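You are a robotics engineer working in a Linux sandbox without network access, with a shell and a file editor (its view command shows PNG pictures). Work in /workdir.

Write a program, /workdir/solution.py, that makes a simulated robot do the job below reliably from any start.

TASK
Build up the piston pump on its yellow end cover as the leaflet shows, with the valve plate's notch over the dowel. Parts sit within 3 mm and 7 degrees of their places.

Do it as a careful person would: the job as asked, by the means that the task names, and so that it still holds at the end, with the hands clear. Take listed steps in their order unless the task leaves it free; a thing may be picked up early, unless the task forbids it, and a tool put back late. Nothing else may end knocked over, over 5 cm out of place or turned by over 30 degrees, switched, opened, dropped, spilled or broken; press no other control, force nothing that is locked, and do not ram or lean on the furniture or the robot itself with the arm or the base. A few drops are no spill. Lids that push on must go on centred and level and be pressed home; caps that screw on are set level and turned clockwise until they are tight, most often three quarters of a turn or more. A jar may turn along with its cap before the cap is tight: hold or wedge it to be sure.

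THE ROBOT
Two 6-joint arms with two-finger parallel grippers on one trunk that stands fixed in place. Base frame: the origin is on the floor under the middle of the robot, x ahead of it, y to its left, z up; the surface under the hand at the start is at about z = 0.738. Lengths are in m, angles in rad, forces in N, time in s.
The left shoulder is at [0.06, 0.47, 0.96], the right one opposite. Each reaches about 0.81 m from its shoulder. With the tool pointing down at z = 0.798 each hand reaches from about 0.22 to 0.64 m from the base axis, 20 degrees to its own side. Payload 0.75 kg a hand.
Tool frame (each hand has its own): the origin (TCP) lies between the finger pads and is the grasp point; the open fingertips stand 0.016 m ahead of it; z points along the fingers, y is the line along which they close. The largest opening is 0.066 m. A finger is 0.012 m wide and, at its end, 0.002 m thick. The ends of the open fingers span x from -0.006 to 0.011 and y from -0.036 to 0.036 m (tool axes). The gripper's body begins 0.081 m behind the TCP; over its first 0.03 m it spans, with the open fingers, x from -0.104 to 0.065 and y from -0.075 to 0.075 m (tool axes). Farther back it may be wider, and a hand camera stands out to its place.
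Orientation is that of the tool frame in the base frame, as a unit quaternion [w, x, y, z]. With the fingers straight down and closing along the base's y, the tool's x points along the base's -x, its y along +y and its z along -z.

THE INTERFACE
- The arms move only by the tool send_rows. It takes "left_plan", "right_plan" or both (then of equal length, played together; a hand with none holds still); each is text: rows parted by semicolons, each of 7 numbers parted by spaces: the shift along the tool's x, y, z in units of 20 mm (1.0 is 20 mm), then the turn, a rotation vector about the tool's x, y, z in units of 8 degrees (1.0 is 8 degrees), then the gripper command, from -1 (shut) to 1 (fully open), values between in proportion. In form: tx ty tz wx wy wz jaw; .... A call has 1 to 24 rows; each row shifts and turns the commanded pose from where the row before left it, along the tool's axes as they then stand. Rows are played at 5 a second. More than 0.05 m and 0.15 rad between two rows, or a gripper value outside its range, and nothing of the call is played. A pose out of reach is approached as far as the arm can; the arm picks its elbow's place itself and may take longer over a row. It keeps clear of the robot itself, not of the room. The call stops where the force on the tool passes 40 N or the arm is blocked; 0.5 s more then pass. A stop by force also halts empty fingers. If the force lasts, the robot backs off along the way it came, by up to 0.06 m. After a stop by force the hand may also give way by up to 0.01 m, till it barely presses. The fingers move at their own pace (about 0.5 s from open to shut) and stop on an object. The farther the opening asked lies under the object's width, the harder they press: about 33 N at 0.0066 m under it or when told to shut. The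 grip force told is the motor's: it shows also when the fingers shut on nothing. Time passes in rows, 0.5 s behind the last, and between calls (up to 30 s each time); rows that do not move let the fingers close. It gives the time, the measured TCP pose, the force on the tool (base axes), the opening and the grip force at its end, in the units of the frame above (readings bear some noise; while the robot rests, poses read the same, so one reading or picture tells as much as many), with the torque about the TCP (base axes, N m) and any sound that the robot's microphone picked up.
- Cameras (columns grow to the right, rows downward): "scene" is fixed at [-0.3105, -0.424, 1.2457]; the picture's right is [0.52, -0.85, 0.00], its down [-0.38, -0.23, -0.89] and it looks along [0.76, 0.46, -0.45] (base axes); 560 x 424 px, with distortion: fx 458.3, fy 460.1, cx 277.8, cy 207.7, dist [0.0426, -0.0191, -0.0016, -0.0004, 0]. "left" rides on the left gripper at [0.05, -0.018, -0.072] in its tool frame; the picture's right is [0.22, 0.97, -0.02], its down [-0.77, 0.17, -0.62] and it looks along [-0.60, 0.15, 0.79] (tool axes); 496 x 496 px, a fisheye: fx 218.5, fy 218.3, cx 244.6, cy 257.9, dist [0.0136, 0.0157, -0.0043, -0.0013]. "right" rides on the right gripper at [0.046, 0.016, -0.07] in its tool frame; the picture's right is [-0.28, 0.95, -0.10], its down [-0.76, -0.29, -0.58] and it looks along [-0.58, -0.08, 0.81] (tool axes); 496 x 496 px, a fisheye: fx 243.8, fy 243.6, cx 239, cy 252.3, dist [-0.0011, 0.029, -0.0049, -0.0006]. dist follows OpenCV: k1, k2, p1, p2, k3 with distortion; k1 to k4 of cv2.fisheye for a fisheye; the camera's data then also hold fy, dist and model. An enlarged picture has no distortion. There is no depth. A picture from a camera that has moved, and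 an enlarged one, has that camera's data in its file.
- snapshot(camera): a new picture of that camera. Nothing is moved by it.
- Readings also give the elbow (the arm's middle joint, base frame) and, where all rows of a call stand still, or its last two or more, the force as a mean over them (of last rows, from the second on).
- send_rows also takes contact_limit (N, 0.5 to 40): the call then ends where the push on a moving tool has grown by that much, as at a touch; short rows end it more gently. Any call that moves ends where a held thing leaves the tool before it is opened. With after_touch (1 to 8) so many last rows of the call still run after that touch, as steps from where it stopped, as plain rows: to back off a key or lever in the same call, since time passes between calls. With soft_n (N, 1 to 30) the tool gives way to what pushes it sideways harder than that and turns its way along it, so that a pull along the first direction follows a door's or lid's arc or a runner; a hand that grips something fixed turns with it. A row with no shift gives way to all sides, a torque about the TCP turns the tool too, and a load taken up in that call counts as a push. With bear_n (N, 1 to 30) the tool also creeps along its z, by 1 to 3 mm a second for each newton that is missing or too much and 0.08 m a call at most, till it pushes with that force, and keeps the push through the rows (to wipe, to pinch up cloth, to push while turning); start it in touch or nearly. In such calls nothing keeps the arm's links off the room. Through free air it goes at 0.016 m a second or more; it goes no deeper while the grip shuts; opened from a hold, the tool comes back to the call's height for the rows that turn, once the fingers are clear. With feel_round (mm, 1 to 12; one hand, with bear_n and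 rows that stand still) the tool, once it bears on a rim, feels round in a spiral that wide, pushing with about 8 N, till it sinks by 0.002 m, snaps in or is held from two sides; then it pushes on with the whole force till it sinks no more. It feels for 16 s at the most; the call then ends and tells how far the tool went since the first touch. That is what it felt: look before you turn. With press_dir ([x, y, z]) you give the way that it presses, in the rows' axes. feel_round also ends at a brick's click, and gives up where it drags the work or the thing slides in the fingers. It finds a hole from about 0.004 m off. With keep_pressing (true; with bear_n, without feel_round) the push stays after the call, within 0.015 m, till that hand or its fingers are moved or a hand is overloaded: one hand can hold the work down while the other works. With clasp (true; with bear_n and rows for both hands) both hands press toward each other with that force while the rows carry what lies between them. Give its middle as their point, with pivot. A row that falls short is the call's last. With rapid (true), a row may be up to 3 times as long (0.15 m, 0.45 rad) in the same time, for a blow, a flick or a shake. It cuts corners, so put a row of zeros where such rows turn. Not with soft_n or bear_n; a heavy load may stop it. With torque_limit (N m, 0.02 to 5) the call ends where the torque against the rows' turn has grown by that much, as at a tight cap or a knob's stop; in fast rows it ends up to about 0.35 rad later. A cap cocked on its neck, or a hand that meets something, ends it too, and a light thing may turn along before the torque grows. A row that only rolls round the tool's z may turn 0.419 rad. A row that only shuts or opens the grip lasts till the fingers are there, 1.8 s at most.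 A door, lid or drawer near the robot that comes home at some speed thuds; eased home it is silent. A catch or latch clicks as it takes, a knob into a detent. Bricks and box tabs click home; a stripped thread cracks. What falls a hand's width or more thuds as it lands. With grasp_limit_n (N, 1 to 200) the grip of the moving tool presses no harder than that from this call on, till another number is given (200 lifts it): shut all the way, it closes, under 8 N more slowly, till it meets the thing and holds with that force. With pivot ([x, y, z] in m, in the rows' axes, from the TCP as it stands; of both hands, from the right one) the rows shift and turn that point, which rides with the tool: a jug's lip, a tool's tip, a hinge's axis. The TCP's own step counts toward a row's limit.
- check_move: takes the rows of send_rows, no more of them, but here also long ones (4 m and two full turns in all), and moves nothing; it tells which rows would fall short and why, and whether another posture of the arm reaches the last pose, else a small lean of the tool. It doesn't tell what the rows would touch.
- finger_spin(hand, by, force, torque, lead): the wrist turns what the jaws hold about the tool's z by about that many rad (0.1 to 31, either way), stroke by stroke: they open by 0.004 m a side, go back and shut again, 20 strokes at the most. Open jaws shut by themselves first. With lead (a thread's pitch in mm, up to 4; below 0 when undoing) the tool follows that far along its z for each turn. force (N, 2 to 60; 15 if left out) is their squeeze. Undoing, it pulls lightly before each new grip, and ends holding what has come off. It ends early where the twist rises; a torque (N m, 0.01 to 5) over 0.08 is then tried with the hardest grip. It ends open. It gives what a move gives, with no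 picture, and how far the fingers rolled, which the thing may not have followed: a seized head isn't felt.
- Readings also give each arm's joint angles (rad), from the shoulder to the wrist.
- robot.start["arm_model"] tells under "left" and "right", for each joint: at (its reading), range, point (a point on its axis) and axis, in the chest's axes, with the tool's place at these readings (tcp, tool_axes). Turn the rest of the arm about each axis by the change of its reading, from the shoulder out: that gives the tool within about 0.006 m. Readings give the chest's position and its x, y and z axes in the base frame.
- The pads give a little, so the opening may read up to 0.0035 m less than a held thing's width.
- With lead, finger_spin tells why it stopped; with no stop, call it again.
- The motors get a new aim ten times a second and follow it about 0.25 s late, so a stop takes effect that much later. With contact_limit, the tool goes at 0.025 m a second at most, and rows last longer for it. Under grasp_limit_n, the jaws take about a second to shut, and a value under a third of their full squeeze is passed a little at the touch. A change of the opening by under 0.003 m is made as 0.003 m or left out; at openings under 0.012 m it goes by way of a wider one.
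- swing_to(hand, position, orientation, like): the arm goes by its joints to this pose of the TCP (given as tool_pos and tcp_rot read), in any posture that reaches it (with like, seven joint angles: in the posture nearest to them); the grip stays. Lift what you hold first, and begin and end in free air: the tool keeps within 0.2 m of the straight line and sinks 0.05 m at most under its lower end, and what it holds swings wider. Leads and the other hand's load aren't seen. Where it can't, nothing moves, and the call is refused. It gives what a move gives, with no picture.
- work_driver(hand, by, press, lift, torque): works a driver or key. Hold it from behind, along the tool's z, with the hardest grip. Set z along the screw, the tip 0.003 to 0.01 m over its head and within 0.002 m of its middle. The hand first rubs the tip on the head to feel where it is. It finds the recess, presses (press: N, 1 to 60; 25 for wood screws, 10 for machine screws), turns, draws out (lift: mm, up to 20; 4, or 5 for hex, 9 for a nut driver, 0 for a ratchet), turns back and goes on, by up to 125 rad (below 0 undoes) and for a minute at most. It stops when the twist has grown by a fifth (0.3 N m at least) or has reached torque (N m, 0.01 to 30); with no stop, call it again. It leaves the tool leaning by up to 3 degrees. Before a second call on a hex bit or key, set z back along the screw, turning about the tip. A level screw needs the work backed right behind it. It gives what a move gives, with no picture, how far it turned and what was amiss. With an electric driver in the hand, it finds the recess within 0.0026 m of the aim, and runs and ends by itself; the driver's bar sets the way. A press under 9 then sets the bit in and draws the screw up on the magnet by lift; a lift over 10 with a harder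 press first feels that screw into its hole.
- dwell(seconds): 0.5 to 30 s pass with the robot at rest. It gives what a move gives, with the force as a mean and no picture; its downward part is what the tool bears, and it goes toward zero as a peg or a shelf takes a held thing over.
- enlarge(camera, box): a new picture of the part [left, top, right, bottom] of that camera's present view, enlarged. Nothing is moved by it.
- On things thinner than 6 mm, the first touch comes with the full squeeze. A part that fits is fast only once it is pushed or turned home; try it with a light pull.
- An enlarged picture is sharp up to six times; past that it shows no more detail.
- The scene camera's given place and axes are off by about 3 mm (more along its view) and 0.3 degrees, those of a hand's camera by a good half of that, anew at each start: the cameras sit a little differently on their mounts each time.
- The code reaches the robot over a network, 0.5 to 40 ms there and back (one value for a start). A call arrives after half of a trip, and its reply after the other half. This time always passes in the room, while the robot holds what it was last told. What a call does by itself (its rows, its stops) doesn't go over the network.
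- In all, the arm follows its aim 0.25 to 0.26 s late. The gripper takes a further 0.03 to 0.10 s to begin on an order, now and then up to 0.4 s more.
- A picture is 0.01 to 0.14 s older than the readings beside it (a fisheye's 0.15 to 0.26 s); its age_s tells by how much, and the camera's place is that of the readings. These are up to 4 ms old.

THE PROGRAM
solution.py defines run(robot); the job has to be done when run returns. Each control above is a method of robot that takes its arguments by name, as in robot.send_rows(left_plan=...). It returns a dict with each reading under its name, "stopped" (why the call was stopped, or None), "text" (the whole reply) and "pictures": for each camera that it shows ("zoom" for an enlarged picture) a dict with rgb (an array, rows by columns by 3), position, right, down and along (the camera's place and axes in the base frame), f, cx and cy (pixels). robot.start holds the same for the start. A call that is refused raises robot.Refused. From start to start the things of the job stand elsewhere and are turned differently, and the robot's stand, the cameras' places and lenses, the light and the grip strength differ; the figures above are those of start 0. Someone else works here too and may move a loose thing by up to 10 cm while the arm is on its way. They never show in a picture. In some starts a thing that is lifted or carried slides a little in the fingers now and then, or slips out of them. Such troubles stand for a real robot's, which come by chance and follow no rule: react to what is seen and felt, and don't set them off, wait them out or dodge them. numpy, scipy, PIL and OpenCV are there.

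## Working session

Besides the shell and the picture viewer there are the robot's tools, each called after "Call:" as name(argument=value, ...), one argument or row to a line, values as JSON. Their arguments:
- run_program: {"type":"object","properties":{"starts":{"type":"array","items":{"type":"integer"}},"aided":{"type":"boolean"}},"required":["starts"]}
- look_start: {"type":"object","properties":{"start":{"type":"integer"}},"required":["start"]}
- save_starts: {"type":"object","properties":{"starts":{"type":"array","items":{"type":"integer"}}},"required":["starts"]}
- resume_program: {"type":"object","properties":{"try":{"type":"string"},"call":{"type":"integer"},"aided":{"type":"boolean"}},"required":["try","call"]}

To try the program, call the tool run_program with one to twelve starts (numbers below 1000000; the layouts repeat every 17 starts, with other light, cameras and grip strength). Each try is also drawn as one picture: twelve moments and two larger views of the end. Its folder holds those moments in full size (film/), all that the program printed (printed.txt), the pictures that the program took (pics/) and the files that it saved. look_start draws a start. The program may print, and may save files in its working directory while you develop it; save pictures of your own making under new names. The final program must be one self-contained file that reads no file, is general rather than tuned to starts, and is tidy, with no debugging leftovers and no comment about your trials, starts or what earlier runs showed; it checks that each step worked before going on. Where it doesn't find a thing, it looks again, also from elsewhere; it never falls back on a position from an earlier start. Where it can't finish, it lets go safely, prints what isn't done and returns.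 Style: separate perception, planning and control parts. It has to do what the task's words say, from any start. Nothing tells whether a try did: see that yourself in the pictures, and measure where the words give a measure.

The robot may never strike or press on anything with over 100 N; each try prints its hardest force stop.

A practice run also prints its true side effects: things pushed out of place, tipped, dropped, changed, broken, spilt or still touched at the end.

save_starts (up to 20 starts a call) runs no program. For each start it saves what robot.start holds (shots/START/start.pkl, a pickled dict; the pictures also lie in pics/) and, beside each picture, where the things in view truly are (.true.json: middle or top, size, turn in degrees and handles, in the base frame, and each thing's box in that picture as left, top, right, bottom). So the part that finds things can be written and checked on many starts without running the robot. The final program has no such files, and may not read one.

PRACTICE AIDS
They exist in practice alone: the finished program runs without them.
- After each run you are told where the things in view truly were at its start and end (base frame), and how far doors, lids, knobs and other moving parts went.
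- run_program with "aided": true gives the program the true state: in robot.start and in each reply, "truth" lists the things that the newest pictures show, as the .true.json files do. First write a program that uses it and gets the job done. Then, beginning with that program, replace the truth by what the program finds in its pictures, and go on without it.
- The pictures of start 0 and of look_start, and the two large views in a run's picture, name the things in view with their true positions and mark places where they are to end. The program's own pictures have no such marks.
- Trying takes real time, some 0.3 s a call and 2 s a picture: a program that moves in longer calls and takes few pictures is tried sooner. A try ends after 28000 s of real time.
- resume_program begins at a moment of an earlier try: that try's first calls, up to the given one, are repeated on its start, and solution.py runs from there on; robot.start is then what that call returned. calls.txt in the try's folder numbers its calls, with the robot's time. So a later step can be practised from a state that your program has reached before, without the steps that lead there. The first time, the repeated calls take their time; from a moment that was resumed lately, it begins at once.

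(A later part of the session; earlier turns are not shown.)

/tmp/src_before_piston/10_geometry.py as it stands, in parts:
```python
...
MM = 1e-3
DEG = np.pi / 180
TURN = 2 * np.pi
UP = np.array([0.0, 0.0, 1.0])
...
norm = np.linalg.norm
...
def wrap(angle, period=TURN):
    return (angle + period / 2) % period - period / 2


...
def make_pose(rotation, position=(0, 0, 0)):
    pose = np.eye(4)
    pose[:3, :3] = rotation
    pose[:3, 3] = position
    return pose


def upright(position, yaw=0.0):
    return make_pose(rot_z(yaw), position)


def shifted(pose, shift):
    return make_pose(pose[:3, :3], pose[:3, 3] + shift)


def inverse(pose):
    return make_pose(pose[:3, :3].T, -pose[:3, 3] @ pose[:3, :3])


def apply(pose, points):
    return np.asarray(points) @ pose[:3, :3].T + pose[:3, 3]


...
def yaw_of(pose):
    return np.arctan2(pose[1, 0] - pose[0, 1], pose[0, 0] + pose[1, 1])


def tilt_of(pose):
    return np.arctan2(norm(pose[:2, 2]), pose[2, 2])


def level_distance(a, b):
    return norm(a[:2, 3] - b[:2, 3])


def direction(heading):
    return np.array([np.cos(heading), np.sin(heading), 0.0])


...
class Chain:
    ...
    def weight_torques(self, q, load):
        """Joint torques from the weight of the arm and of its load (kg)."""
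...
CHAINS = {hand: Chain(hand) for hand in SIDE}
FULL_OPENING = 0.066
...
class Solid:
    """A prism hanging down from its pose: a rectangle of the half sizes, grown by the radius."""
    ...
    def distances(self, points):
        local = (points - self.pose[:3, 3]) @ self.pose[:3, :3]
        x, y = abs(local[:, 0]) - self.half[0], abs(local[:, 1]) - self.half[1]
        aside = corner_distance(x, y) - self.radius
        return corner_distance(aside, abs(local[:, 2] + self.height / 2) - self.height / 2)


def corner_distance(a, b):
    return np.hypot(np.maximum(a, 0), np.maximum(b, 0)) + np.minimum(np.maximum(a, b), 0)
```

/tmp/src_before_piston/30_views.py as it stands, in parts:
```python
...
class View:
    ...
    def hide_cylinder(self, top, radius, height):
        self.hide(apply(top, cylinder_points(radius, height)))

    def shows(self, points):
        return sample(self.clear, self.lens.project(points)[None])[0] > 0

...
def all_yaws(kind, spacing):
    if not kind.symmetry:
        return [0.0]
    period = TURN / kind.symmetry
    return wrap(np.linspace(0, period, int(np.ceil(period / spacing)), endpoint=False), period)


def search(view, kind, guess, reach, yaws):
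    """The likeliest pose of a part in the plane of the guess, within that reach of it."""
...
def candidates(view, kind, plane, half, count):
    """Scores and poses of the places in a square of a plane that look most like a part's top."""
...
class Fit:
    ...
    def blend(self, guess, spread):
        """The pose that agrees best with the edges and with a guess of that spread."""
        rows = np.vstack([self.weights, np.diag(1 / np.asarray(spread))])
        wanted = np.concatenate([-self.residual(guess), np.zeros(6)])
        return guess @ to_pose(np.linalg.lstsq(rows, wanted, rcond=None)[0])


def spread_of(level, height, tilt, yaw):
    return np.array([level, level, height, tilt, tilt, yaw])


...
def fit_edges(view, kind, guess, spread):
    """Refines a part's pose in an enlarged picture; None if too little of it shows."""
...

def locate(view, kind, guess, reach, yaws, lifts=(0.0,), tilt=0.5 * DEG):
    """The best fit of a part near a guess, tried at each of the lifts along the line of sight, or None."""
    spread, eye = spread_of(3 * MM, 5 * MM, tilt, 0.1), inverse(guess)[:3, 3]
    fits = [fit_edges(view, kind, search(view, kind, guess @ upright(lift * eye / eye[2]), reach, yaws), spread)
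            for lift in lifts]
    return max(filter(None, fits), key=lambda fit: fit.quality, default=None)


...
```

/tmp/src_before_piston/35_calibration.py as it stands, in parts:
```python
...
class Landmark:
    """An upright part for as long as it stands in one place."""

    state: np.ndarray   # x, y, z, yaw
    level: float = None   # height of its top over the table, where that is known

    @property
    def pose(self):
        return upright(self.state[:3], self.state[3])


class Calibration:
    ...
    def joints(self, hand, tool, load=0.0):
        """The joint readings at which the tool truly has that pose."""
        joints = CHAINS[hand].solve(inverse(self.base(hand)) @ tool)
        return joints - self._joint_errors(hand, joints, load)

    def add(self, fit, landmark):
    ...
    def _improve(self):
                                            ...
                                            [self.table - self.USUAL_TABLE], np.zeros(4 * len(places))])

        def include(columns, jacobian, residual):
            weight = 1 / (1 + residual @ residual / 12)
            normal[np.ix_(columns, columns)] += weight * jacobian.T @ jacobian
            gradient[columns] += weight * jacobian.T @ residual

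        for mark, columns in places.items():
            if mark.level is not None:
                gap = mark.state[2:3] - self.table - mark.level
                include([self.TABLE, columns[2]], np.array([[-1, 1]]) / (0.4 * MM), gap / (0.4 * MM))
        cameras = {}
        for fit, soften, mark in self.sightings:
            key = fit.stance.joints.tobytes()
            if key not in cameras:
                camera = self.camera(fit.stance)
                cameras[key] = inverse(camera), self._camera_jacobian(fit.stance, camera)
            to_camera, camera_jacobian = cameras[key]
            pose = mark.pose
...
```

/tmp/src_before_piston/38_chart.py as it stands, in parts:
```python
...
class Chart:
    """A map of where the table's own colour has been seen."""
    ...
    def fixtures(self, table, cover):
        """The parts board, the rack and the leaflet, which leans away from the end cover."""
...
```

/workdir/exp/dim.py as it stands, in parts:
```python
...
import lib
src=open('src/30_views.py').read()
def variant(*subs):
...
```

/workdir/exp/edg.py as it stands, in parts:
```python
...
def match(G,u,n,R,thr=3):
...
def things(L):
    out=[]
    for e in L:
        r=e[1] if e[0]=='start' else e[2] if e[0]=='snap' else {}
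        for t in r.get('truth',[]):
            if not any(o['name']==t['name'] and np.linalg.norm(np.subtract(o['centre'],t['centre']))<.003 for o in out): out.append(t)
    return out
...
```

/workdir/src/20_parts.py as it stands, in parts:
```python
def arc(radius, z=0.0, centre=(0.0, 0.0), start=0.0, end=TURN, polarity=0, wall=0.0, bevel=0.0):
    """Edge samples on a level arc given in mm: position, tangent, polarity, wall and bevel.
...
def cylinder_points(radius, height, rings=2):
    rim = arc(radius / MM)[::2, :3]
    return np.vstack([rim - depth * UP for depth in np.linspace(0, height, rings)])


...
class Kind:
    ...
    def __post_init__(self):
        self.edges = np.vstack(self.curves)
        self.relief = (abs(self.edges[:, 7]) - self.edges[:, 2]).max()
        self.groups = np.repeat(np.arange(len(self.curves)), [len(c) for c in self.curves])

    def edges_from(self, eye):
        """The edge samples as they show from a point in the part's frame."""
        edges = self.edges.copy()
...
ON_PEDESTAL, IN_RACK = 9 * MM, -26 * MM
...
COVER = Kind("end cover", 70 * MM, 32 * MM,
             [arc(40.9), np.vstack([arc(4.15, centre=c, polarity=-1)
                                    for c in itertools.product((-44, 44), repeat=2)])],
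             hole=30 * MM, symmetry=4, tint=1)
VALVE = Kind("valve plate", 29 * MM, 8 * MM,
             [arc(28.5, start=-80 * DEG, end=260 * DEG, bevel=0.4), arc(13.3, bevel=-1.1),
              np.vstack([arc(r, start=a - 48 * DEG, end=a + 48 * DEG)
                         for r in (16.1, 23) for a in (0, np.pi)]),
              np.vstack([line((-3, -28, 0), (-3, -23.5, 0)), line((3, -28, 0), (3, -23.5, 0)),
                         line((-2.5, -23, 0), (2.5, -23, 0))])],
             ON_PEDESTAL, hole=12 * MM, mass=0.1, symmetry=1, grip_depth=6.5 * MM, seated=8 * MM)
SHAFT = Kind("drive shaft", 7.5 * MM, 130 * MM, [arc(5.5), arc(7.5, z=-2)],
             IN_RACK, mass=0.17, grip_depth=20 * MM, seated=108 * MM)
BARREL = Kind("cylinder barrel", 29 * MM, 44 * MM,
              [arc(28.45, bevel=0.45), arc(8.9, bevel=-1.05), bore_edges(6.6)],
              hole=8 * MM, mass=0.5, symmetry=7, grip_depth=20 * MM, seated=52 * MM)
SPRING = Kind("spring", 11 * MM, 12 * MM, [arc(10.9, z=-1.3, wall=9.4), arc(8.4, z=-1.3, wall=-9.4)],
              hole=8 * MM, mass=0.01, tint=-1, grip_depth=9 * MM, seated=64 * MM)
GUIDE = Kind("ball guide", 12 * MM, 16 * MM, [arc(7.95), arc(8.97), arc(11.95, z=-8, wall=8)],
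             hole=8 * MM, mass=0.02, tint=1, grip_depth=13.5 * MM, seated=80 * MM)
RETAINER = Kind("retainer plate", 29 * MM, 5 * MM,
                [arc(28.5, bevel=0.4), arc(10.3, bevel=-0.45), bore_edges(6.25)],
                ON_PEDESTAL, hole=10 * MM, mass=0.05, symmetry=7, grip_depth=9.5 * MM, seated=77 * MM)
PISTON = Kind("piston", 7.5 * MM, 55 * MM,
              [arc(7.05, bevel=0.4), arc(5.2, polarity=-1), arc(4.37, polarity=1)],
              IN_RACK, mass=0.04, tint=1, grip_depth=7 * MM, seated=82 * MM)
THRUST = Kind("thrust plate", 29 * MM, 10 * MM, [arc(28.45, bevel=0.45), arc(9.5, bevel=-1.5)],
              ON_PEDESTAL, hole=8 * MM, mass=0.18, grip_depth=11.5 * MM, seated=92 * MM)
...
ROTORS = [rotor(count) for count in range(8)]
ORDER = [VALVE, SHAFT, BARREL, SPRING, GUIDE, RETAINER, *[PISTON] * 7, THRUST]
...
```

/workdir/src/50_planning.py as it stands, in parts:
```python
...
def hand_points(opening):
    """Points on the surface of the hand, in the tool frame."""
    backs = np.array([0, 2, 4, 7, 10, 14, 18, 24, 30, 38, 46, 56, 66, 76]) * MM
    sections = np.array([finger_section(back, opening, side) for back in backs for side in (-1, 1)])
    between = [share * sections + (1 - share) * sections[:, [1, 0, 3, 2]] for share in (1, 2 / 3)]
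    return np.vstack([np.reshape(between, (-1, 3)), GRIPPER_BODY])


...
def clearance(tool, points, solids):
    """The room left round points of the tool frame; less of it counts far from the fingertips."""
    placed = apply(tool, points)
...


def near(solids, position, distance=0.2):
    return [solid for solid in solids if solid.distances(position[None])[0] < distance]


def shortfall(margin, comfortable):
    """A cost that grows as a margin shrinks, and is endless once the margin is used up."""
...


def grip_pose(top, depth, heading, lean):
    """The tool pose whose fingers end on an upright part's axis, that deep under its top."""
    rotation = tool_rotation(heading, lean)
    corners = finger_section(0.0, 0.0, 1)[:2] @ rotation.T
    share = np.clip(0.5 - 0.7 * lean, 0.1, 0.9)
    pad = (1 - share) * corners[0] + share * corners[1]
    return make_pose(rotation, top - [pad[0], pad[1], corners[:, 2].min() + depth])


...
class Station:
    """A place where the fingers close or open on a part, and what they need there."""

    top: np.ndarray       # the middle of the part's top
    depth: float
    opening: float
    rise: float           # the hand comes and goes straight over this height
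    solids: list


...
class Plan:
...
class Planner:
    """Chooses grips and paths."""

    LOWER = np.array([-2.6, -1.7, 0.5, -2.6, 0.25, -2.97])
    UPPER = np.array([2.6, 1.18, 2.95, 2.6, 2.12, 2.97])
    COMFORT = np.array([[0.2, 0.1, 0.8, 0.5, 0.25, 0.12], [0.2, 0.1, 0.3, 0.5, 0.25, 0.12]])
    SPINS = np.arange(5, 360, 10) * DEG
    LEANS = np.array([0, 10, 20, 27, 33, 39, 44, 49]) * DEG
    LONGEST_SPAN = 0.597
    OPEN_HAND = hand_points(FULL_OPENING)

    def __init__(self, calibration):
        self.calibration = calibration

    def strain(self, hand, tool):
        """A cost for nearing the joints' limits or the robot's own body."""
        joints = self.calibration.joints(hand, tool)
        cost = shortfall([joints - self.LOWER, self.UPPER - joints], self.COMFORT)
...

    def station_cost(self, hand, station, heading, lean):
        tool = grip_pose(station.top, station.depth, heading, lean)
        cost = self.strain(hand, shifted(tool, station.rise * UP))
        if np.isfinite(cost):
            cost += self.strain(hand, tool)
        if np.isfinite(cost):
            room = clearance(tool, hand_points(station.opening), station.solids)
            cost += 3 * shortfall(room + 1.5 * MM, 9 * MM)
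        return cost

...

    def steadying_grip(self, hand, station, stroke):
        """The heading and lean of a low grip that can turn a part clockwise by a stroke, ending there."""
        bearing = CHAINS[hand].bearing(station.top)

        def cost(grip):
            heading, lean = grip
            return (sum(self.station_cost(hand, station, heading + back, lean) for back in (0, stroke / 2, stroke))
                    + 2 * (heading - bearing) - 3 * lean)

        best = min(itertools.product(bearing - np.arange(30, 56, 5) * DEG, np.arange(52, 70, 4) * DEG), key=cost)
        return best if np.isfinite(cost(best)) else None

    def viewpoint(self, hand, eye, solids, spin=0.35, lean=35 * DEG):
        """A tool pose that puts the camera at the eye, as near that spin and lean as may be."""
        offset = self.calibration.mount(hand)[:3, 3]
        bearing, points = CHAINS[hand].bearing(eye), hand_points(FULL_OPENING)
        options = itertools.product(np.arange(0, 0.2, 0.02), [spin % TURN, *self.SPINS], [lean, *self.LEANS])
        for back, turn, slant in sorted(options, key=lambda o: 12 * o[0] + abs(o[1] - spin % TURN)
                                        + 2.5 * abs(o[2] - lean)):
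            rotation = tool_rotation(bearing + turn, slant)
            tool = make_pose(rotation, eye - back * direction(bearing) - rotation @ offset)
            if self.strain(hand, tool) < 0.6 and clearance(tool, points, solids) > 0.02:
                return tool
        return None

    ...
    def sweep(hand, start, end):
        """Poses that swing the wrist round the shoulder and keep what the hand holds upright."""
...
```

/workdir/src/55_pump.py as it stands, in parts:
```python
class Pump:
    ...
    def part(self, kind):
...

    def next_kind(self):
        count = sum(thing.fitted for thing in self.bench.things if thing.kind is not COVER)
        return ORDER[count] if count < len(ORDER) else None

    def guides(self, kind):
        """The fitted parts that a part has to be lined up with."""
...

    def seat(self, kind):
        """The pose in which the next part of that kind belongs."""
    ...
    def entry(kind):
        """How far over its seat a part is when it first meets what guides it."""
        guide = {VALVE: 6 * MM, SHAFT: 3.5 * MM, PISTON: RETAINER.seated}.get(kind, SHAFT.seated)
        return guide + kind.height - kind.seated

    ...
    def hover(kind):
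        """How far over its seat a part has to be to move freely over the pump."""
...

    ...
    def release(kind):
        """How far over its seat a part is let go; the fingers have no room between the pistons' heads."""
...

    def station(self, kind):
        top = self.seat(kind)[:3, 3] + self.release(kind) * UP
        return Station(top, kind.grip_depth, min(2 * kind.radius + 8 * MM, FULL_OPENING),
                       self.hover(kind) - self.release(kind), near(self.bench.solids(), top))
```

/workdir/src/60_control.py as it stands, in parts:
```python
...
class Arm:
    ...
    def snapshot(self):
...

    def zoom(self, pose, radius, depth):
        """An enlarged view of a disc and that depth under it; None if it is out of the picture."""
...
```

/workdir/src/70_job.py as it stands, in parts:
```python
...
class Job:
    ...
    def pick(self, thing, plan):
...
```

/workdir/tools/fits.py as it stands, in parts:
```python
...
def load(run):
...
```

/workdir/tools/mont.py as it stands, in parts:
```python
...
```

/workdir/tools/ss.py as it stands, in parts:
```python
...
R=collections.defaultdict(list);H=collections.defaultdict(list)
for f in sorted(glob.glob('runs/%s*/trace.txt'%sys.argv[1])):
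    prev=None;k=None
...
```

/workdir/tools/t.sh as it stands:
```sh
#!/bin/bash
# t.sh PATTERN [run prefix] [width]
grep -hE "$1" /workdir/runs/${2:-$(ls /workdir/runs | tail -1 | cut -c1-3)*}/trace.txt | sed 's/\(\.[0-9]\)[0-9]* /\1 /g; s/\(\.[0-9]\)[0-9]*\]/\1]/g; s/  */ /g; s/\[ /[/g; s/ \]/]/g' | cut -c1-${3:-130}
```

```bash
cd /workdir/tools; cat fits.py lib.py; cat > dz.py <<'E'
import sys,re,glob,pickle,collections
from lib import *
D=collections.defaultdict(list)
for f in glob.glob(f'/workdir/runs/{sys.argv[1]}*/trace.txt'):
    d=pickle.load(open(f.replace('trace.txt','log.pkl'),'rb'))
    fits={e['pic']['call']:e for e in d['log'] if e['t']=='fit'}
    for l in open(f):
        m=re.match(r' *(\d+) \S+ +rec (.*?) \[.* dz (\S+)',l)
        if m and int(m[1]) in fits and fits[int(m[1])]['pose'] is not None:
            r=norm(fits[int(m[1])]['pose'][:3,3]);D[m[2],0 if r<.135 else 1 if r<.2 else 2].append((float(m[3]),r))
for k in sorted(D):
    a=np.array(D[k]);print(k,len(a),'r %.0f dz %.1f sd %.1f [%.1f %.1f]  %%%.2f'%(a[:,1].mean()*1e3,a[:,0].mean(),a[:,0].std(),a[:,0].min(),a[:,0].max(),np.median(a[:,0]/a[:,1])/10))
E
python3 dz.py 040
```

```text
from lib import *
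from PIL import Image
KINDS={k.name:k for k in list(globals().values()) if isinstance(k,Kind)}
KINDS.update({'rotor%d'%i:k for i,k in enumerate(ROTORS)})
def load(run):
    run=glob.glob(f'/workdir/runs/{run}')[0];d=pickle.load(open(run+'/log.pkl','rb'));d['run']=run;return d
def pic(d,p):
    if 'files' not in d:
        F=sorted((f for f in glob.glob(d['run']+'/pics/*.png') if '/000_' not in f),key=lambda f:int(f.split('/')[-1].split('_')[0]))
        C=d.get('piccalls') or [x['pic']['call'] for x in d['log'] if x['t']=='view'];d['files']=dict(zip(C[::-1],F[::-1]))
    return dict(p,rgb=np.array(Image.open(d['files'][p['call']]).convert('RGB')))
def view(d,e):
    v=[x for x in d['log'] if x['t']=='view' and x['pic']['call']==e['pic']['call']][0]
    V=View(pic(d,v['pic']),Stance(v['hand'],v['joints'],v['load']),v['mount'],v['op'],v.get('plane',inverse(v['cam'])@upright(v['table']*UP)))
    if 'clear' in e: V.clear=cv2.imdecode(e['clear'],0)
    return V
if __name__=='__main__':
    ims=[]
    for run in sys.argv[1].split(','):
        d=load(run);sel=sys.argv[2]
        for e in d['log']:
            if e['t']=='fit' and eval(sel,dict(c=e['pic']['call'],q=e['q'] or 0,k=e['kind'],tilt=e['tilt']/DEG)):
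                ims.append(overlay(view(d,e),KINDS[e['kind']],e['pose'],'%s %d %s %.2f'%(run.split('start')[-1],e['pic']['call'],e['kind'],e['q'] or 0)))
    print(len(ims));mont(ims[:20],'/workdir/v/a.png',4 if len(ims)<=12 else 5,400 if len(ims)<=12 else 330)
import os; os.environ.setdefault('OMP_NUM_THREADS','1'); os.environ.setdefault('OPENBLAS_NUM_THREADS','1')
import glob,sys,pickle,time
sys.path.insert(0,'/workdir/tools')
from mont import mont
for _f in sorted(glob.glob('/workdir/src/[0-8]*.py')): exec(compile(open(_f).read(),_f,'exec'))
np.set_printoptions(precision=2,suppress=True,linewidth=200)
def overlay(view,kind,pose,text=None):
    im=view.rgb.copy();c=view.clear
    im[(cv2.dilate(c,None)-c)>0]=(0,255,255)
    if pose is not None:
        for u in view.lens.project(apply(pose,kind.edges[:,:3])):
            if abs(u).max()<3000: cv2.circle(im,(int(round(u[0]*16)),int(round(u[1]*16))),14,(255,0,255),-1,cv2.LINE_AA,4)
    if text: cv2.putText(im,text,(4,20),0,.65,(0,0,0),4);cv2.putText(im,text,(4,20),0,.65,(255,255,0),2)
    return im
('drive shaft', 0) 3 r 125 dz 0.1 sd 0.2 [-0.2 0.4]  %0.00
('drive shaft', 1) 1 r 148 dz 0.2 sd 0.0 [0.2 0.2]  %0.14
('end cover', 2) 21 r 251 dz 0.0 sd 0.1 [-0.2 0.4]  %0.00
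('piston', 0) 13 r 122 dz -0.1 sd 0.4 [-0.9 0.4]  %-0.08
('piston', 1) 1 r 136 dz 0.2 sd 0.0 [0.2 0.2]  %0.15
('thrust plate', 0) 2 r 111 dz 0.1 sd 0.1 [0.0 0.1]  %0.04
('thrust plate', 1) 2 r 143 dz -0.2 sd 0.1 [-0.2 -0.1]  %-0.10
```

```bash
cd /workdir/tools; sed -i 's/(\\d+) \\S+ +rec/(\\d+) +\\S+ +rec/' dz.py; python3 dz.py 040
```

```text
('ball guide', 0) 7 r 115 dz -0.4 sd 0.3 [-1.1 -0.1]  %-0.18
('ball guide', 1) 7 r 156 dz -1.2 sd 0.4 [-2.0 -0.7]  %-0.78
('ball guide', 2) 12 r 297 dz -3.0 sd 0.8 [-4.2 -1.6]  %-1.02
('cylinder barrel', 0) 19 r 120 dz 0.0 sd 0.1 [-0.2 0.3]  %0.00
('cylinder barrel', 1) 4 r 171 dz 0.0 sd 0.2 [-0.1 0.3]  %-0.03
('cylinder barrel', 2) 12 r 284 dz -0.4 sd 0.8 [-1.2 2.1]  %-0.24
('drive shaft', 0) 64 r 121 dz -0.0 sd 0.2 [-0.4 0.5]  %0.00
('drive shaft', 1) 30 r 157 dz -0.1 sd 0.3 [-0.8 0.5]  %-0.06
('drive shaft', 2) 2 r 223 dz 0.2 sd 0.1 [0.1 0.2]  %0.07
('end cover', 1) 58 r 173 dz 0.0 sd 0.1 [-0.1 0.2]  %0.00
('end cover', 2) 227 r 243 dz 0.0 sd 0.1 [-0.6 0.7]  %0.00
('piston', 0) 47 r 120 dz -0.1 sd 0.3 [-0.9 0.4]  %-0.09
('piston', 1) 9 r 136 dz -0.1 sd 0.3 [-0.5 0.4]  %-0.07
('piston', 2) 81 r 282 dz -0.4 sd 0.8 [-2.2 1.7]  %-0.15
('retainer plate', 0) 8 r 113 dz 0.2 sd 0.1 [-0.0 0.4]  %0.09
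('retainer plate', 1) 8 r 149 dz 0.4 sd 0.3 [0.0 1.0]  %0.27
('retainer plate', 2) 12 r 297 dz 0.6 sd 0.1 [0.2 0.8]  %0.21
('spring', 0) 8 r 114 dz -0.4 sd 0.3 [-0.9 0.0]  %-0.30
('spring', 1) 8 r 158 dz -1.1 sd 0.7 [-2.5 -0.2]  %-0.54
('spring', 2) 12 r 313 dz -3.0 sd 2.3 [-6.4 3.1]  %-1.03
('thrust plate', 0) 2 r 111 dz 0.1 sd 0.1 [0.0 0.1]  %0.04
('thrust plate', 1) 2 r 143 dz -0.2 sd 0.1 [-0.2 -0.1]  %-0.10
('thrust plate', 2) 12 r 306 dz -0.4 sd 0.5 [-1.1 0.4]  %-0.17
('valve plate', 0) 11 r 115 dz 0.1 sd 0.0 [-0.0 0.1]  %0.08
('valve plate', 1) 11 r 149 dz 0.1 sd 0.1 [-0.1 0.2]  %0.07
('valve plate', 2) 12 r 287 dz -0.2 sd 0.2 [-0.5 0.1]  %-0.07
```

```bash
cd /workdir; cp -r src exp/src_040; python3 - <<'E'
from tools.sub import sub
sub('20_parts.py','mass=0.1, symmetry=1, grip_depth=6.5 * MM','mass=0.1, symmetry=1, grip_depth=4.8 * MM')
sub('20_parts.py','[arc(10.9, z=-1.3, wall=9.4), arc(8.4, z=-1.3, wall=-9.4)]','[arc(10.8, z=-1.3, wall=9.4), arc(8.32, z=-1.3, wall=-9.4)]')
sub('20_parts.py','[arc(7.95), arc(8.97), arc(11.95, z=-8, wall=8)]','[arc(7.86), arc(8.87), arc(11.82, z=-8, wall=8)]')
sub('20_parts.py','''        self.groups = np.repeat(np.arange(len(self.curves)), [len(c) for c in self.curves])
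''','''        self.groups = np.repeat(np.arange(len(self.curves)), [len(c) for c in self.curves])
        self.wide = self.radius > 0.02
        self.slender = self.height > 4 * self.radius
''')
sub('10_geometry.py','''def tilt_of(pose):''','''def with_yaw(pose, yaw):
    """The pose, turned about its own z."""
    return pose @ upright((0, 0, 0), yaw - yaw_of(pose))


def tilt_of(pose):''')
E
cat > src/40_bench.py <<'E'


# ------------------------------------------------------------------------------------------------
# Perception: what stands on the bench
# ------------------------------------------------------------------------------------------------

GOOD_FIT, SURE_FIT, CERTAIN_FIT = 0.5, 0.6, 0.72
LIKELY_MATCH = 0.42
LEVEL, ASKEW = 0.5 * DEG, 8 * DEG


@dataclass(eq=False)
class Thing:
    kind: Kind
    pose: np.ndarray
    level: float = None     # height of its top over the table, if it stands upright on something known
    fitted: bool = False
    mark: Landmark = None

    @property
    def top(self):
        return self.pose[:3, 3]

    @property
    def solid(self):
        if self.kind is COVER:
            return Solid(self.pose, COVER.height, half=(0.064, 0.056))
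        return Solid(self.pose, self.kind.height, self.kind.radius)


class Bench:
    """The robot's knowledge of the parts, kept up to date by looking at them."""

    def __init__(self, calibration):
        self.calibration = calibration
        self.chart = Chart()
        self.things = []
        self.last_seen = {}
        self.fixtures = []
        self.standing_hand = []

    def all(self, kind, fitted=None):
        return [t for t in self.things if t.kind is kind and fitted in (None, t.fitted)]

    def lacks(self, kind):
        return len(self.all(kind)) < ORDER.count(kind)

    def lose(self, thing):
        """Notes that a thing is no longer where it was."""
        self.things.remove(thing)
        self.last_seen[thing.kind] = thing.top

    def solids(self, without=None):
        table = Solid(upright(self.calibration.table * UP), 0.2, 2.0)
        return [table, *self.fixtures, *self.standing_hand, *(t.solid for t in self.things if t is not without)]

    def highest_under(self, thing, place):
        """The height of the tallest thing that would be under a part at that place."""
        solids = [*self.fixtures[:2], *(t.solid for t in self.things if t is not thing)]
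        return max((s.pose[2, 3] for s in solids if s.aside(place) < thing.kind.radius + 6 * MM),
                   default=self.calibration.table)

    def view(self, arm, kind, pose, reach):
        """An enlarged view of a part near a pose, with the held part and taller neighbours masked."""
        view = arm.zoom(pose, kind.radius + reach, kind.relief)
        if view:
            to_camera = inverse(self.calibration.camera(view.stance))
            for thing in self.things:
                top = arm.tool @ arm.hold if thing is arm.held else thing.pose
                above = top[2, 3] - pose[2, 3]
                if above > 3 * MM and thing.kind is not COVER and level_distance(top, pose) < 0.15:
                    view.hide_cylinder(to_camera @ top, thing.kind.radius, min(thing.kind.height, above))
        return view

    def measure(self, arm, kind, pose, reach, yaws=None, lifts=(0.0,), tilt=LEVEL):
        """A good fit of a part near that pose, or None."""
        view = self.view(arm, kind, pose, reach)
        if view is None:
            return None
        guess = inverse(self.calibration.camera(view.stance)) @ pose
        fit = locate(view, kind, guess, reach, all_yaws(kind, 4 * DEG) if yaws is None else yaws, lifts, tilt)
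        return fit if fit and fit.quality > GOOD_FIT else None

    def pose_of(self, fit, guess=None, spread=None):
        """A fit's pose in the base frame, blended with a guess if one is given."""
        camera = self.calibration.camera(fit.stance)
        return camera @ (fit.pose if guess is None else fit.blend(inverse(camera) @ guess, spread))

    def level_of(self, thing, fit):
        """How badly a fit agrees with the likeliest support at its place, and the top's height on that one."""
        kind, table, place = thing.kind, self.calibration.table, self.pose_of(fit)[:3, 3]
        feet = [(0.0, max((kind.radius - 3 * MM - solid.aside(place) for solid in self.fixtures[:2]), default=0))]
        for solid, berth in zip(self.fixtures, (ON_PEDESTAL, IN_RACK)):
            feet += [(solid.height + rise, solid.aside(place)) for rise in {0, berth * (kind.berth == berth)}]
        feet += [(other.top[2] - table, 0) for other in self.things
                 if other.kind.wide and other is not thing and other.solid.aside(place) < 0]
        doubt = (0.0032 + 0.12 * MM / kind.radius) * norm(fit.pose[:3, 3]) + 0.2 * MM
        return min((np.hypot((table + foot + kind.height - place[2]) / doubt, np.clip(conflict / (4 * MM), 0, 3)),
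                    foot + kind.height) for foot, conflict in feet)

    def record(self, thing, fit, stays=1.2 * MM):
        """Takes in a fit of an upright thing; farther off than `stays`, it has been moved."""
        seen, mark = self.pose_of(fit), thing.mark
        spread = spread_of(0.05, 0.3 * MM, 0.15 * DEG, 0.2)
        guess = upright([*seen[:2, 3], self.calibration.table + thing.level], yaw_of(seen))
        seen = self.pose_of(fit, guess, spread) if stays < 0.01 else seen
        if (mark is None or abs(mark.level - thing.level) > MM or level_distance(seen, mark.pose) > stays
                or abs(wrap(yaw_of(seen) - mark.state[3])) * thing.kind.radius > stays):
            thing.mark = Landmark(np.append(seen[:3, 3], yaw_of(seen)), thing.level)
        self.calibration.add(fit, thing.mark)
        thing.pose = self.pose_of(fit, thing.mark.pose, spread)

    def record_loose(self, thing, fit):
        """Takes in a fit of a loose thing, which may lie askew or on something unknown."""
        disagreement, thing.level = self.level_of(thing, fit)
        if disagreement > 4 or tilt_of(self.pose_of(fit)) > 3 * DEG:
            thing.pose, thing.level, thing.mark = self.pose_of(fit), None, None
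        else:
            self.record(thing, fit, stays=4 * MM)

    def observe(self, arm, thing, reach=8 * MM):
        """Looks at a thing again; tells whether it is there."""
        fit = self.measure(arm, thing.kind, thing.pose, reach) if thing.level else None
        if not thing.fitted and (fit is None or fit.quality < CERTAIN_FIT):
            other = self.measure(arm, thing.kind, thing.pose, reach, lifts=(-8 * MM, 0, 8 * MM),
                                 tilt=ASKEW if thing.kind.wide else LEVEL)
            fit = best_fit([fit, other])
        if fit:
            (self.record if thing.fitted else self.record_loose)(thing, fit)
        return fit is not None

    def observe_rotor(self, arm):
        """Looks at the fitted retainer together with the pistons in it; tells whether it is there."""
        retainer, count = self.all(RETAINER)[0], len(self.all(PISTON, fitted=True))
        guess = shifted(retainer.pose, (PISTON.seated - RETAINER.seated) * UP)
        fit = self.measure(arm, ROTORS[count], guess, 6 * MM, np.arange(-24, 25, 3) * DEG)
        if fit:
            seen = self.pose_of(fit, guess, spread_of(0.05, 0.3 * MM, 0.15 * DEG, 0.5))
            self.set_rotor(upright([*seen[:2, 3], retainer.top[2]], yaw_of(seen)))
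        return fit is not None

    def set_rotor(self, pose):
        """Gives the fitted retainer a new pose; the pistons in it go along."""
        self.carry([*self.all(RETAINER), *self.all(PISTON, fitted=True)], pose)

    @staticmethod
    def carry(things, pose):
        """Gives the first of the things a new pose, and lets the others go along."""
        motion = pose @ inverse(things[0].pose)
        for thing in things:
            thing.pose, thing.mark = motion @ thing.pose, None

    def find_over(self, arm, thing, seat, highest):
        """Looks for a part on its seat and up to that far straight over it; tells whether it is there."""
        before = thing.pose
        for tilt in (LEVEL, ASKEW) if thing.kind.wide else (LEVEL,):
            for height in np.arange(0, highest + 4 * MM, 7 * MM):
                thing.pose = shifted(seat, height * UP)
                fit = self.measure(arm, thing.kind, thing.pose, 4 * MM + height / 20, lifts=(0, 3.5 * MM), tilt=tilt)
                if fit:
                    thing.pose = self.pose_of(fit, upright(thing.top, yaw_of(self.pose_of(fit))),
                                              spread_of(0.8 * MM + height / 15, 0.02, tilt, 0.5))
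                    return True
        thing.pose = before
        return False

    def observe_held(self, arm):
        """Measures how the held part sits in the fingers; tells whether it was seen."""
        kind, mount = arm.held.kind, self.calibration.mount(arm.hand)
        view = arm.zoom(arm.tool @ arm.hold, kind.radius + 7 * MM, kind.relief)
        yaws = np.arange(-20, 21, 4) * DEG if kind.symmetry else [0.0]
        fit = locate(view, kind, inverse(mount) @ arm.hold, 7 * MM, yaws, (0, -4 * MM),
                     (0.3 if kind.slender else 4) * DEG)
        if fit is None or fit.quality < GOOD_FIT:
            return False
        arm.hold = mount @ fit.pose
        return True

    def survey(self, arm):
        """A plain picture, which also goes into the chart."""
        view = arm.snapshot()
        self.chart.add(view, self.calibration.camera(view.stance), self.calibration.table)
        return view

    def scan(self, arm, kinds):
        """Adds the parts of those kinds that stand under the hand's camera and are not yet known."""
        view = self.survey(arm)
        camera, table = self.calibration.camera(view.stance), self.calibration.table
        for kind in kinds:
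            for thing in self.things:
                if thing.kind is not COVER and kind not in self.last_seen:
                    view.hide_cylinder(inverse(camera) @ thing.pose, thing.kind.radius + MM, thing.kind.height)
            planes = [inverse(camera) @ upright([*camera[:2, 3], table + foot + kind.height])
                      for foot in (3 * MM, 22 * MM)]
            found = [c for plane in planes for c in candidates(view, kind, plane, 0.7 * (camera[2, 3] - table), 24)]
            tried, misses = [], 0
            for score, pose in sorted(found, key=lambda candidate: -candidate[0]):
                if score < LIKELY_MATCH or misses == 7 or not self.lacks(kind):
                    break
                place, ray = camera @ pose, pose[:3, 3] / norm(pose[:3, 3])
                sight = np.linspace(place[:3, 3] + 0.015 * UP, camera[:3, 3], 30)
                known = apply(inverse(camera), [thing.top for thing in self.things])
                if (all(norm(np.cross(pose[:3, 3], other)) > kind.radius for other in tried)
                        and norm(np.cross(known, ray), axis=1).min() > 0.012
                        and view.shows(apply(pose, cylinder_points(kind.radius, 0, 1))).mean() > 0.8
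                        and all(solid.distances(sight).min() > 0 for solid in self.solids())):
                    tried.append(ray)
                    misses += not self.identify(arm, kind, place)

    def identify(self, arm, kind, place):
        """Looks closely whether a part of that kind is near a pose, and adds it if so."""
        fallen = kind.wide and kind in self.last_seen
        lifts = self.calibration.table + np.array([0, 8, 17, 30]) * MM + kind.height - place[2, 3]
        fit = self.measure(arm, kind, place, 5 * MM, lifts=lifts, tilt=ASKEW if fallen else LEVEL)
        thing = Thing(kind, place)
        if fit and fit.quality > SURE_FIT and (self.level_of(thing, fit)[0] < 2.6
                                               or fallen and fit.quality > CERTAIN_FIT):
            self.things.append(thing)
            self.record_loose(thing, fit)
        return thing in self.things
E
python3 - <<'E'
from tools.sub import sub
sub('10_geometry.py','''        return corner_distance(aside, abs(local[:, 2] + self.height / 2) - self.height / 2)
''','''        return corner_distance(aside, abs(local[:, 2] + self.height / 2) - self.height / 2)

    def aside(self, point):
        """How far a point lies outside the prism's footprint."""
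        return corner_distance(*(abs(apply(inverse(self.pose), point)[:2]) - self.half)) - self.radius
''')
sub('30_views.py','''    fits = [fit_edges(view, kind, search(view, kind, guess @ upright(lift * eye / eye[2]), reach, yaws), spread)
            for lift in lifts]
    return max(filter(None, fits), key=lambda fit: fit.quality, default=None)
''','''    return best_fit(fit_edges(view, kind, search(view, kind, guess @ upright(lift * eye / eye[2]), reach, yaws), spread)
                    for lift in lifts)
''')
sub('30_views.py','''def locate(view, kind, guess, reach, yaws, lifts=(0.0,), tilt=0.5 * DEG):''','''def best_fit(fits):
    return max(filter(None, fits), key=lambda fit: fit.quality, default=None)


def locate(view, kind, guess, reach, yaws, lifts, tilt):''')
sub('35_calibration.py','''    level: float = None   # height of its top over the table, where that is known''','''    level: float        # height of its top over the table''')
sub('35_calibration.py','''            if mark.level is not None:
                gap = mark.state[2:3] - self.table - mark.level
                include([self.TABLE, columns[2]], np.array([[-1, 1]]) / (0.4 * MM), gap / (0.4 * MM))''','''            gap = mark.state[2:3] - self.table - mark.level
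            include([self.TABLE, columns[2]], np.array([[-1, 1]]) / (0.4 * MM), gap / (0.4 * MM))''')
E
```

```text
(no output)
```

```bash
cd /workdir; python3 - <<'E'
from tools.sub import sub
sub('40_bench.py','''            for thing in self.things:
                if thing.kind is not COVER and kind not in self.last_seen:
                    view.hide_cylinder(''','''            for thing in self.things if kind not in self.last_seen else []:
                view.hide_cylinder(''')
f='50_planning.py'
sub(f,'''    top: np.ndarray       # the middle of the part's top
    depth: float
    opening: float
    rise: float           # the hand comes and goes straight over this height
    solids: list
''','''    pose: np.ndarray      # the part's
    depth: float
    opening: float
    rise: float           # the hand comes and goes straight over this height
    solids: list
    load: float = 0.0

    def __post_init__(self):
        self.top = self.pose[:3, 3]
        self.solids = [solid for solid in self.solids if solid.distances(self.top[None])[0] < 0.2]
        self.points = hand_points(self.opening)

    def grip(self, heading, lean, height=0.0):
        return shifted(with_yaw(self.pose, 0) @ grip_pose(self.depth, heading, lean), height * UP)
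''')
sub(f,'''def near(solids, position, distance=0.2):
    return [solid for solid in solids if solid.distances(position[None])[0] < distance]


''','')
sub(f,'''def grip_pose(top, depth, heading, lean):
    """The tool pose whose fingers end on an upright part's axis, that deep under its top."""''','''def grip_pose(depth, heading, lean):
    """The tool pose, in a part's frame, whose fingers end at its axis and that deep under its top."""''')
sub(f,'''    pad = (1 - share) * corners[0] + share * corners[1]
    return make_pose(rotation, top - [pad[0], pad[1], corners[:, 2].min() + depth])''','''    beyond = np.interp(lean / DEG, [48, 60], [0, 4 * MM])
    pad = (1 - share) * corners[0] + share * corners[1] - beyond * direction(heading)
    return make_pose(rotation, -np.array([pad[0], pad[1], corners[:, 2].min() + depth]))''')
sub(f,'''    LEANS = np.array([0, 10, 20, 27, 33, 39, 44, 49]) * DEG
    LONGEST_SPAN = 0.597
''','''    LEANS = np.array([0, 10, 20, 27, 33, 39, 44, 49, 55]) * DEG
    LIKED_LEAN = 30 * DEG
    LONGEST_SPAN = 0.597
    LIFTING_TORQUE = 11.1    # the most under which a shoulder still rises
''')
s=open('src/'+f).read()
a=s.index('    def station_cost(');b=s.index('    def steadying_grip(')
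s=s[:a]+'''    def overload(self, hand, tool, load):
        """By how much torque the shoulder would be too weak to lift that load."""
        torques = CHAINS[hand].weight_torques(self.calibration.joints(hand, tool, load), load)
        return max(torques[1] - self.LIFTING_TORQUE, 0)

    def station_cost(self, hand, station, heading, lean):
        tool = station.grip(heading, lean)
        cost = self.strain(hand, shifted(tool, station.rise * UP))
        if np.isfinite(cost):
            cost += self.strain(hand, tool) + 1.5 * self.overload(hand, tool, station.load)
        if np.isfinite(cost):
            cost += 3 * shortfall(clearance(tool, station.points, station.solids) + 1.5 * MM, 9 * MM)
        return cost

    def can_reach(self, hand, station):
        """Whether that hand has an easy grip at a station."""
        bearing = CHAINS[hand].bearing(station.top)
        return any(self.station_cost(hand, station, bearing + spin, lean) < 2
                   for lean, spin in itertools.product(self.LEANS[3:7], self.SPINS))

    def plan(self, pick, place, hands, symmetry):
        """The best way to take a part from one station to another, or None.

        With a symmetry, the part has to end with the second station's yaw or one that comes to the same.
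        """
        found, turn = [], yaw_of(place.pose) - yaw_of(pick.pose)
        for hand, lean in itertools.product(hands, self.LEANS):
            pick_bearing, place_bearing = (CHAINS[hand].bearing(station.top) for station in (pick, place))
            starts = {}
            for end_spin in self.SPINS:
                heading = place_bearing + end_spin
                end_cost = self.station_cost(hand, place, heading, lean)
                if not np.isfinite(end_cost):
                    continue
                spins = self.SPINS if not symmetry else (
                    heading - turn - pick_bearing + np.arange(symmetry) * TURN / symmetry) % TURN
                for spin in spins:
                    if spin not in starts:
                        starts[spin] = self.station_cost(hand, pick, pick_bearing + spin, lean)
                    cost = (starts[spin] + end_cost + 0.15 * abs(spin - end_spin)
                            + 0.1 * abs(wrap(end_spin)) + 5 * (lean - self.LIKED_LEAN)**2)
                    if np.isfinite(cost):
                        found.append(Plan(hand, lean, pick_bearing + spin, heading, cost))
        for plan in sorted(found, key=lambda plan: plan.cost)[:60]:
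            poses = self.sweep(plan.hand, pick.grip(plan.pick_heading, plan.lean, pick.rise),
                               place.grip(plan.place_heading, plan.lean, place.rise))
            if all(np.isfinite(self.strain(plan.hand, tool)) for tool in poses):
                return plan
        return None

    def drag(self, hand, start, load, points, solids):
        """Poses that slide a load, the way with most room, to where the shoulder can lift it."""
        inward = CHAINS[hand].bearing(start[:3, 3]) + np.pi
        options = []
        for angle in np.arange(-60, 61, 20) * DEG:
            poses = [start]
            while self.overload(hand, poses[-1], load + 0.02) and len(poses) < 40:
                poses.append(shifted(poses[-1], 4 * MM * direction(inward + angle)))
            room = min(clearance(tool, points, solids) for tool in poses[len(poses) // 4:])
            options.append((min(room, 0.015) - 0.2 * MM * len(poses), poses))
        return max(options, key=lambda option: option[0])[1]

'''+s[b:]
open('src/'+f,'w').write(s)
sub(f,'''        bearing, points = CHAINS[hand].bearing(eye), hand_points(FULL_OPENING)''','''        bearing = CHAINS[hand].bearing(eye)''')
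sub(f,'''clearance(tool, points, solids) > 0.02:''','''clearance(tool, self.OPEN_HAND, solids) > 0.02:''')
f='55_pump.py'
sub(f,'''    @staticmethod
    def leeway(kind):
        """How well a part has to be lined up before it is lowered."""
        return {VALVE: 1.0, PISTON: 1.6}.get(kind, 1.3) * MM
''','''    def height_of(self, thing):
        """How far a part that comes next is over its seat."""
        return thing.top[2] - self.seat(thing.kind)[2, 3]

    def occupant(self, kind):
        """The part of that kind that rests over the next seat and does not count as fitted, or None."""
        return next((thing for thing in self.bench.all(kind, fitted=False)
                     if level_distance(thing.pose, self.seat(kind)) < 9 * MM), None)

    def is_home(self, thing):
        kind = thing.kind
        turn = wrap(yaw_of(thing.pose) - yaw_of(self.seat(kind))) if kind is VALVE else 0
        return (self.height_of(thing) < {PISTON: 1.3, SPRING: 5}.get(kind, 2.6) * MM
                and max(abs(turn), tilt_of(thing.pose)) < 6 * DEG)

    def accept(self, thing):
        """Counts a part that is home as fitted."""
        thing.pose = upright(thing.top - self.height_of(thing) * UP, yaw_of(thing.pose))
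        thing.level, thing.fitted = COVER.height + thing.kind.seated, True

    def finished_solids(self):
        cover = self.part(COVER).pose
        return [Solid(shifted(cover, kind.seated * UP), kind.seated, kind.radius) for kind in (SHAFT, THRUST)]

    @staticmethod
    def leeway(kind):
        """How well a part has to be lined up before it is lowered."""
        return {VALVE: 1.0, BARREL: 2.0, RETAINER: 0.9, PISTON: 1.2}.get(kind, 1.3) * MM
''')
sub(f,'''        guide = {VALVE: 6 * MM, SHAFT: 3.5 * MM, PISTON: RETAINER.seated}.get(kind, SHAFT.seated)
        return guide + kind.height - kind.seated''','''        guides = {VALVE: 6 * MM, SHAFT: 3.5 * MM, RETAINER: GUIDE.seated, PISTON: RETAINER.seated}
        return guides.get(kind, SHAFT.seated) + kind.height - kind.seated''')
sub(f,'''        top = self.seat(kind)[:3, 3] + self.release(kind) * UP
        return Station(top, kind.grip_depth, min(2 * kind.radius + 8 * MM, FULL_OPENING),
                       self.hover(kind) - self.release(kind), near(self.bench.solids(), top))''','''        return Station(shifted(self.seat(kind), self.release(kind) * UP), kind.grip_depth,
                       min(2 * kind.radius + 8 * MM, FULL_OPENING), self.hover(kind) - self.release(kind),
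                       self.bench.solids(self.occupant(kind)), kind.mass)''')
sub(f,'''    def next_kind(self):
        count = sum(thing.fitted for thing in self.bench.things if thing.kind is not COVER)
        return ORDER[count] if count < len(ORDER) else None
''','''    def to_do(self):
        """The kinds of the parts that are still to be fitted, in their order."""
        return ORDER[sum(thing.fitted for thing in self.bench.things if thing.kind is not COVER):]
''')
E
grep -h "STEADY" runs/040*/trace.txt | awk '{print $5}' | sort | uniq -c;  tools/t.sh "PICK cyl" "040*" 100
```

```text
     62 68
 314 323/318 PICK cylinder barrel [670.8 178.4 780.6] left lean 39 head -37 -> -79 cost 0.6 real 318
 223 240/237 PICK cylinder barrel [573.1 128.4 787.0] left lean 39 head -6 -> -26 cost 0.2 real 237 
 294 316/316 PICK cylinder barrel [347.7 -25.6 782.7] right lean 33 head 114 -> 61 cost 0.1 real 316
 214 248/243 PICK cylinder barrel [327.6 -116.3 783.5] right lean 27 head 97 -> 61 cost 0.1 real 243
 293 318/303 PICK cylinder barrel [515.3 300.9 787.1] left lean 44 head 43 -> -32 cost 0.9 real 303 
 285 303/293 PICK cylinder barrel [535.9 191.2 796.7] left lean 27 head -53 -> -65 cost 0.0 real 293
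 220 254/243 PICK cylinder barrel [336.7 -89.0 778.0] left lean 33 head -90 -> -64 cost 0.1 real 243
 239 273/264 PICK cylinder barrel [511.2 419.2 793.0] left lean 33 head 47 -> -34 cost 0.1 real 264 
 263 307/293 PICK cylinder barrel [290.6 353.6 778.6] left lean 44 head -118 -> -60 cost 0.9 real 29
 225 256/249 PICK cylinder barrel [640.4 235.3 781.5] left lean 39 head 2 -> -36 cost 0.2 real 249 c
```

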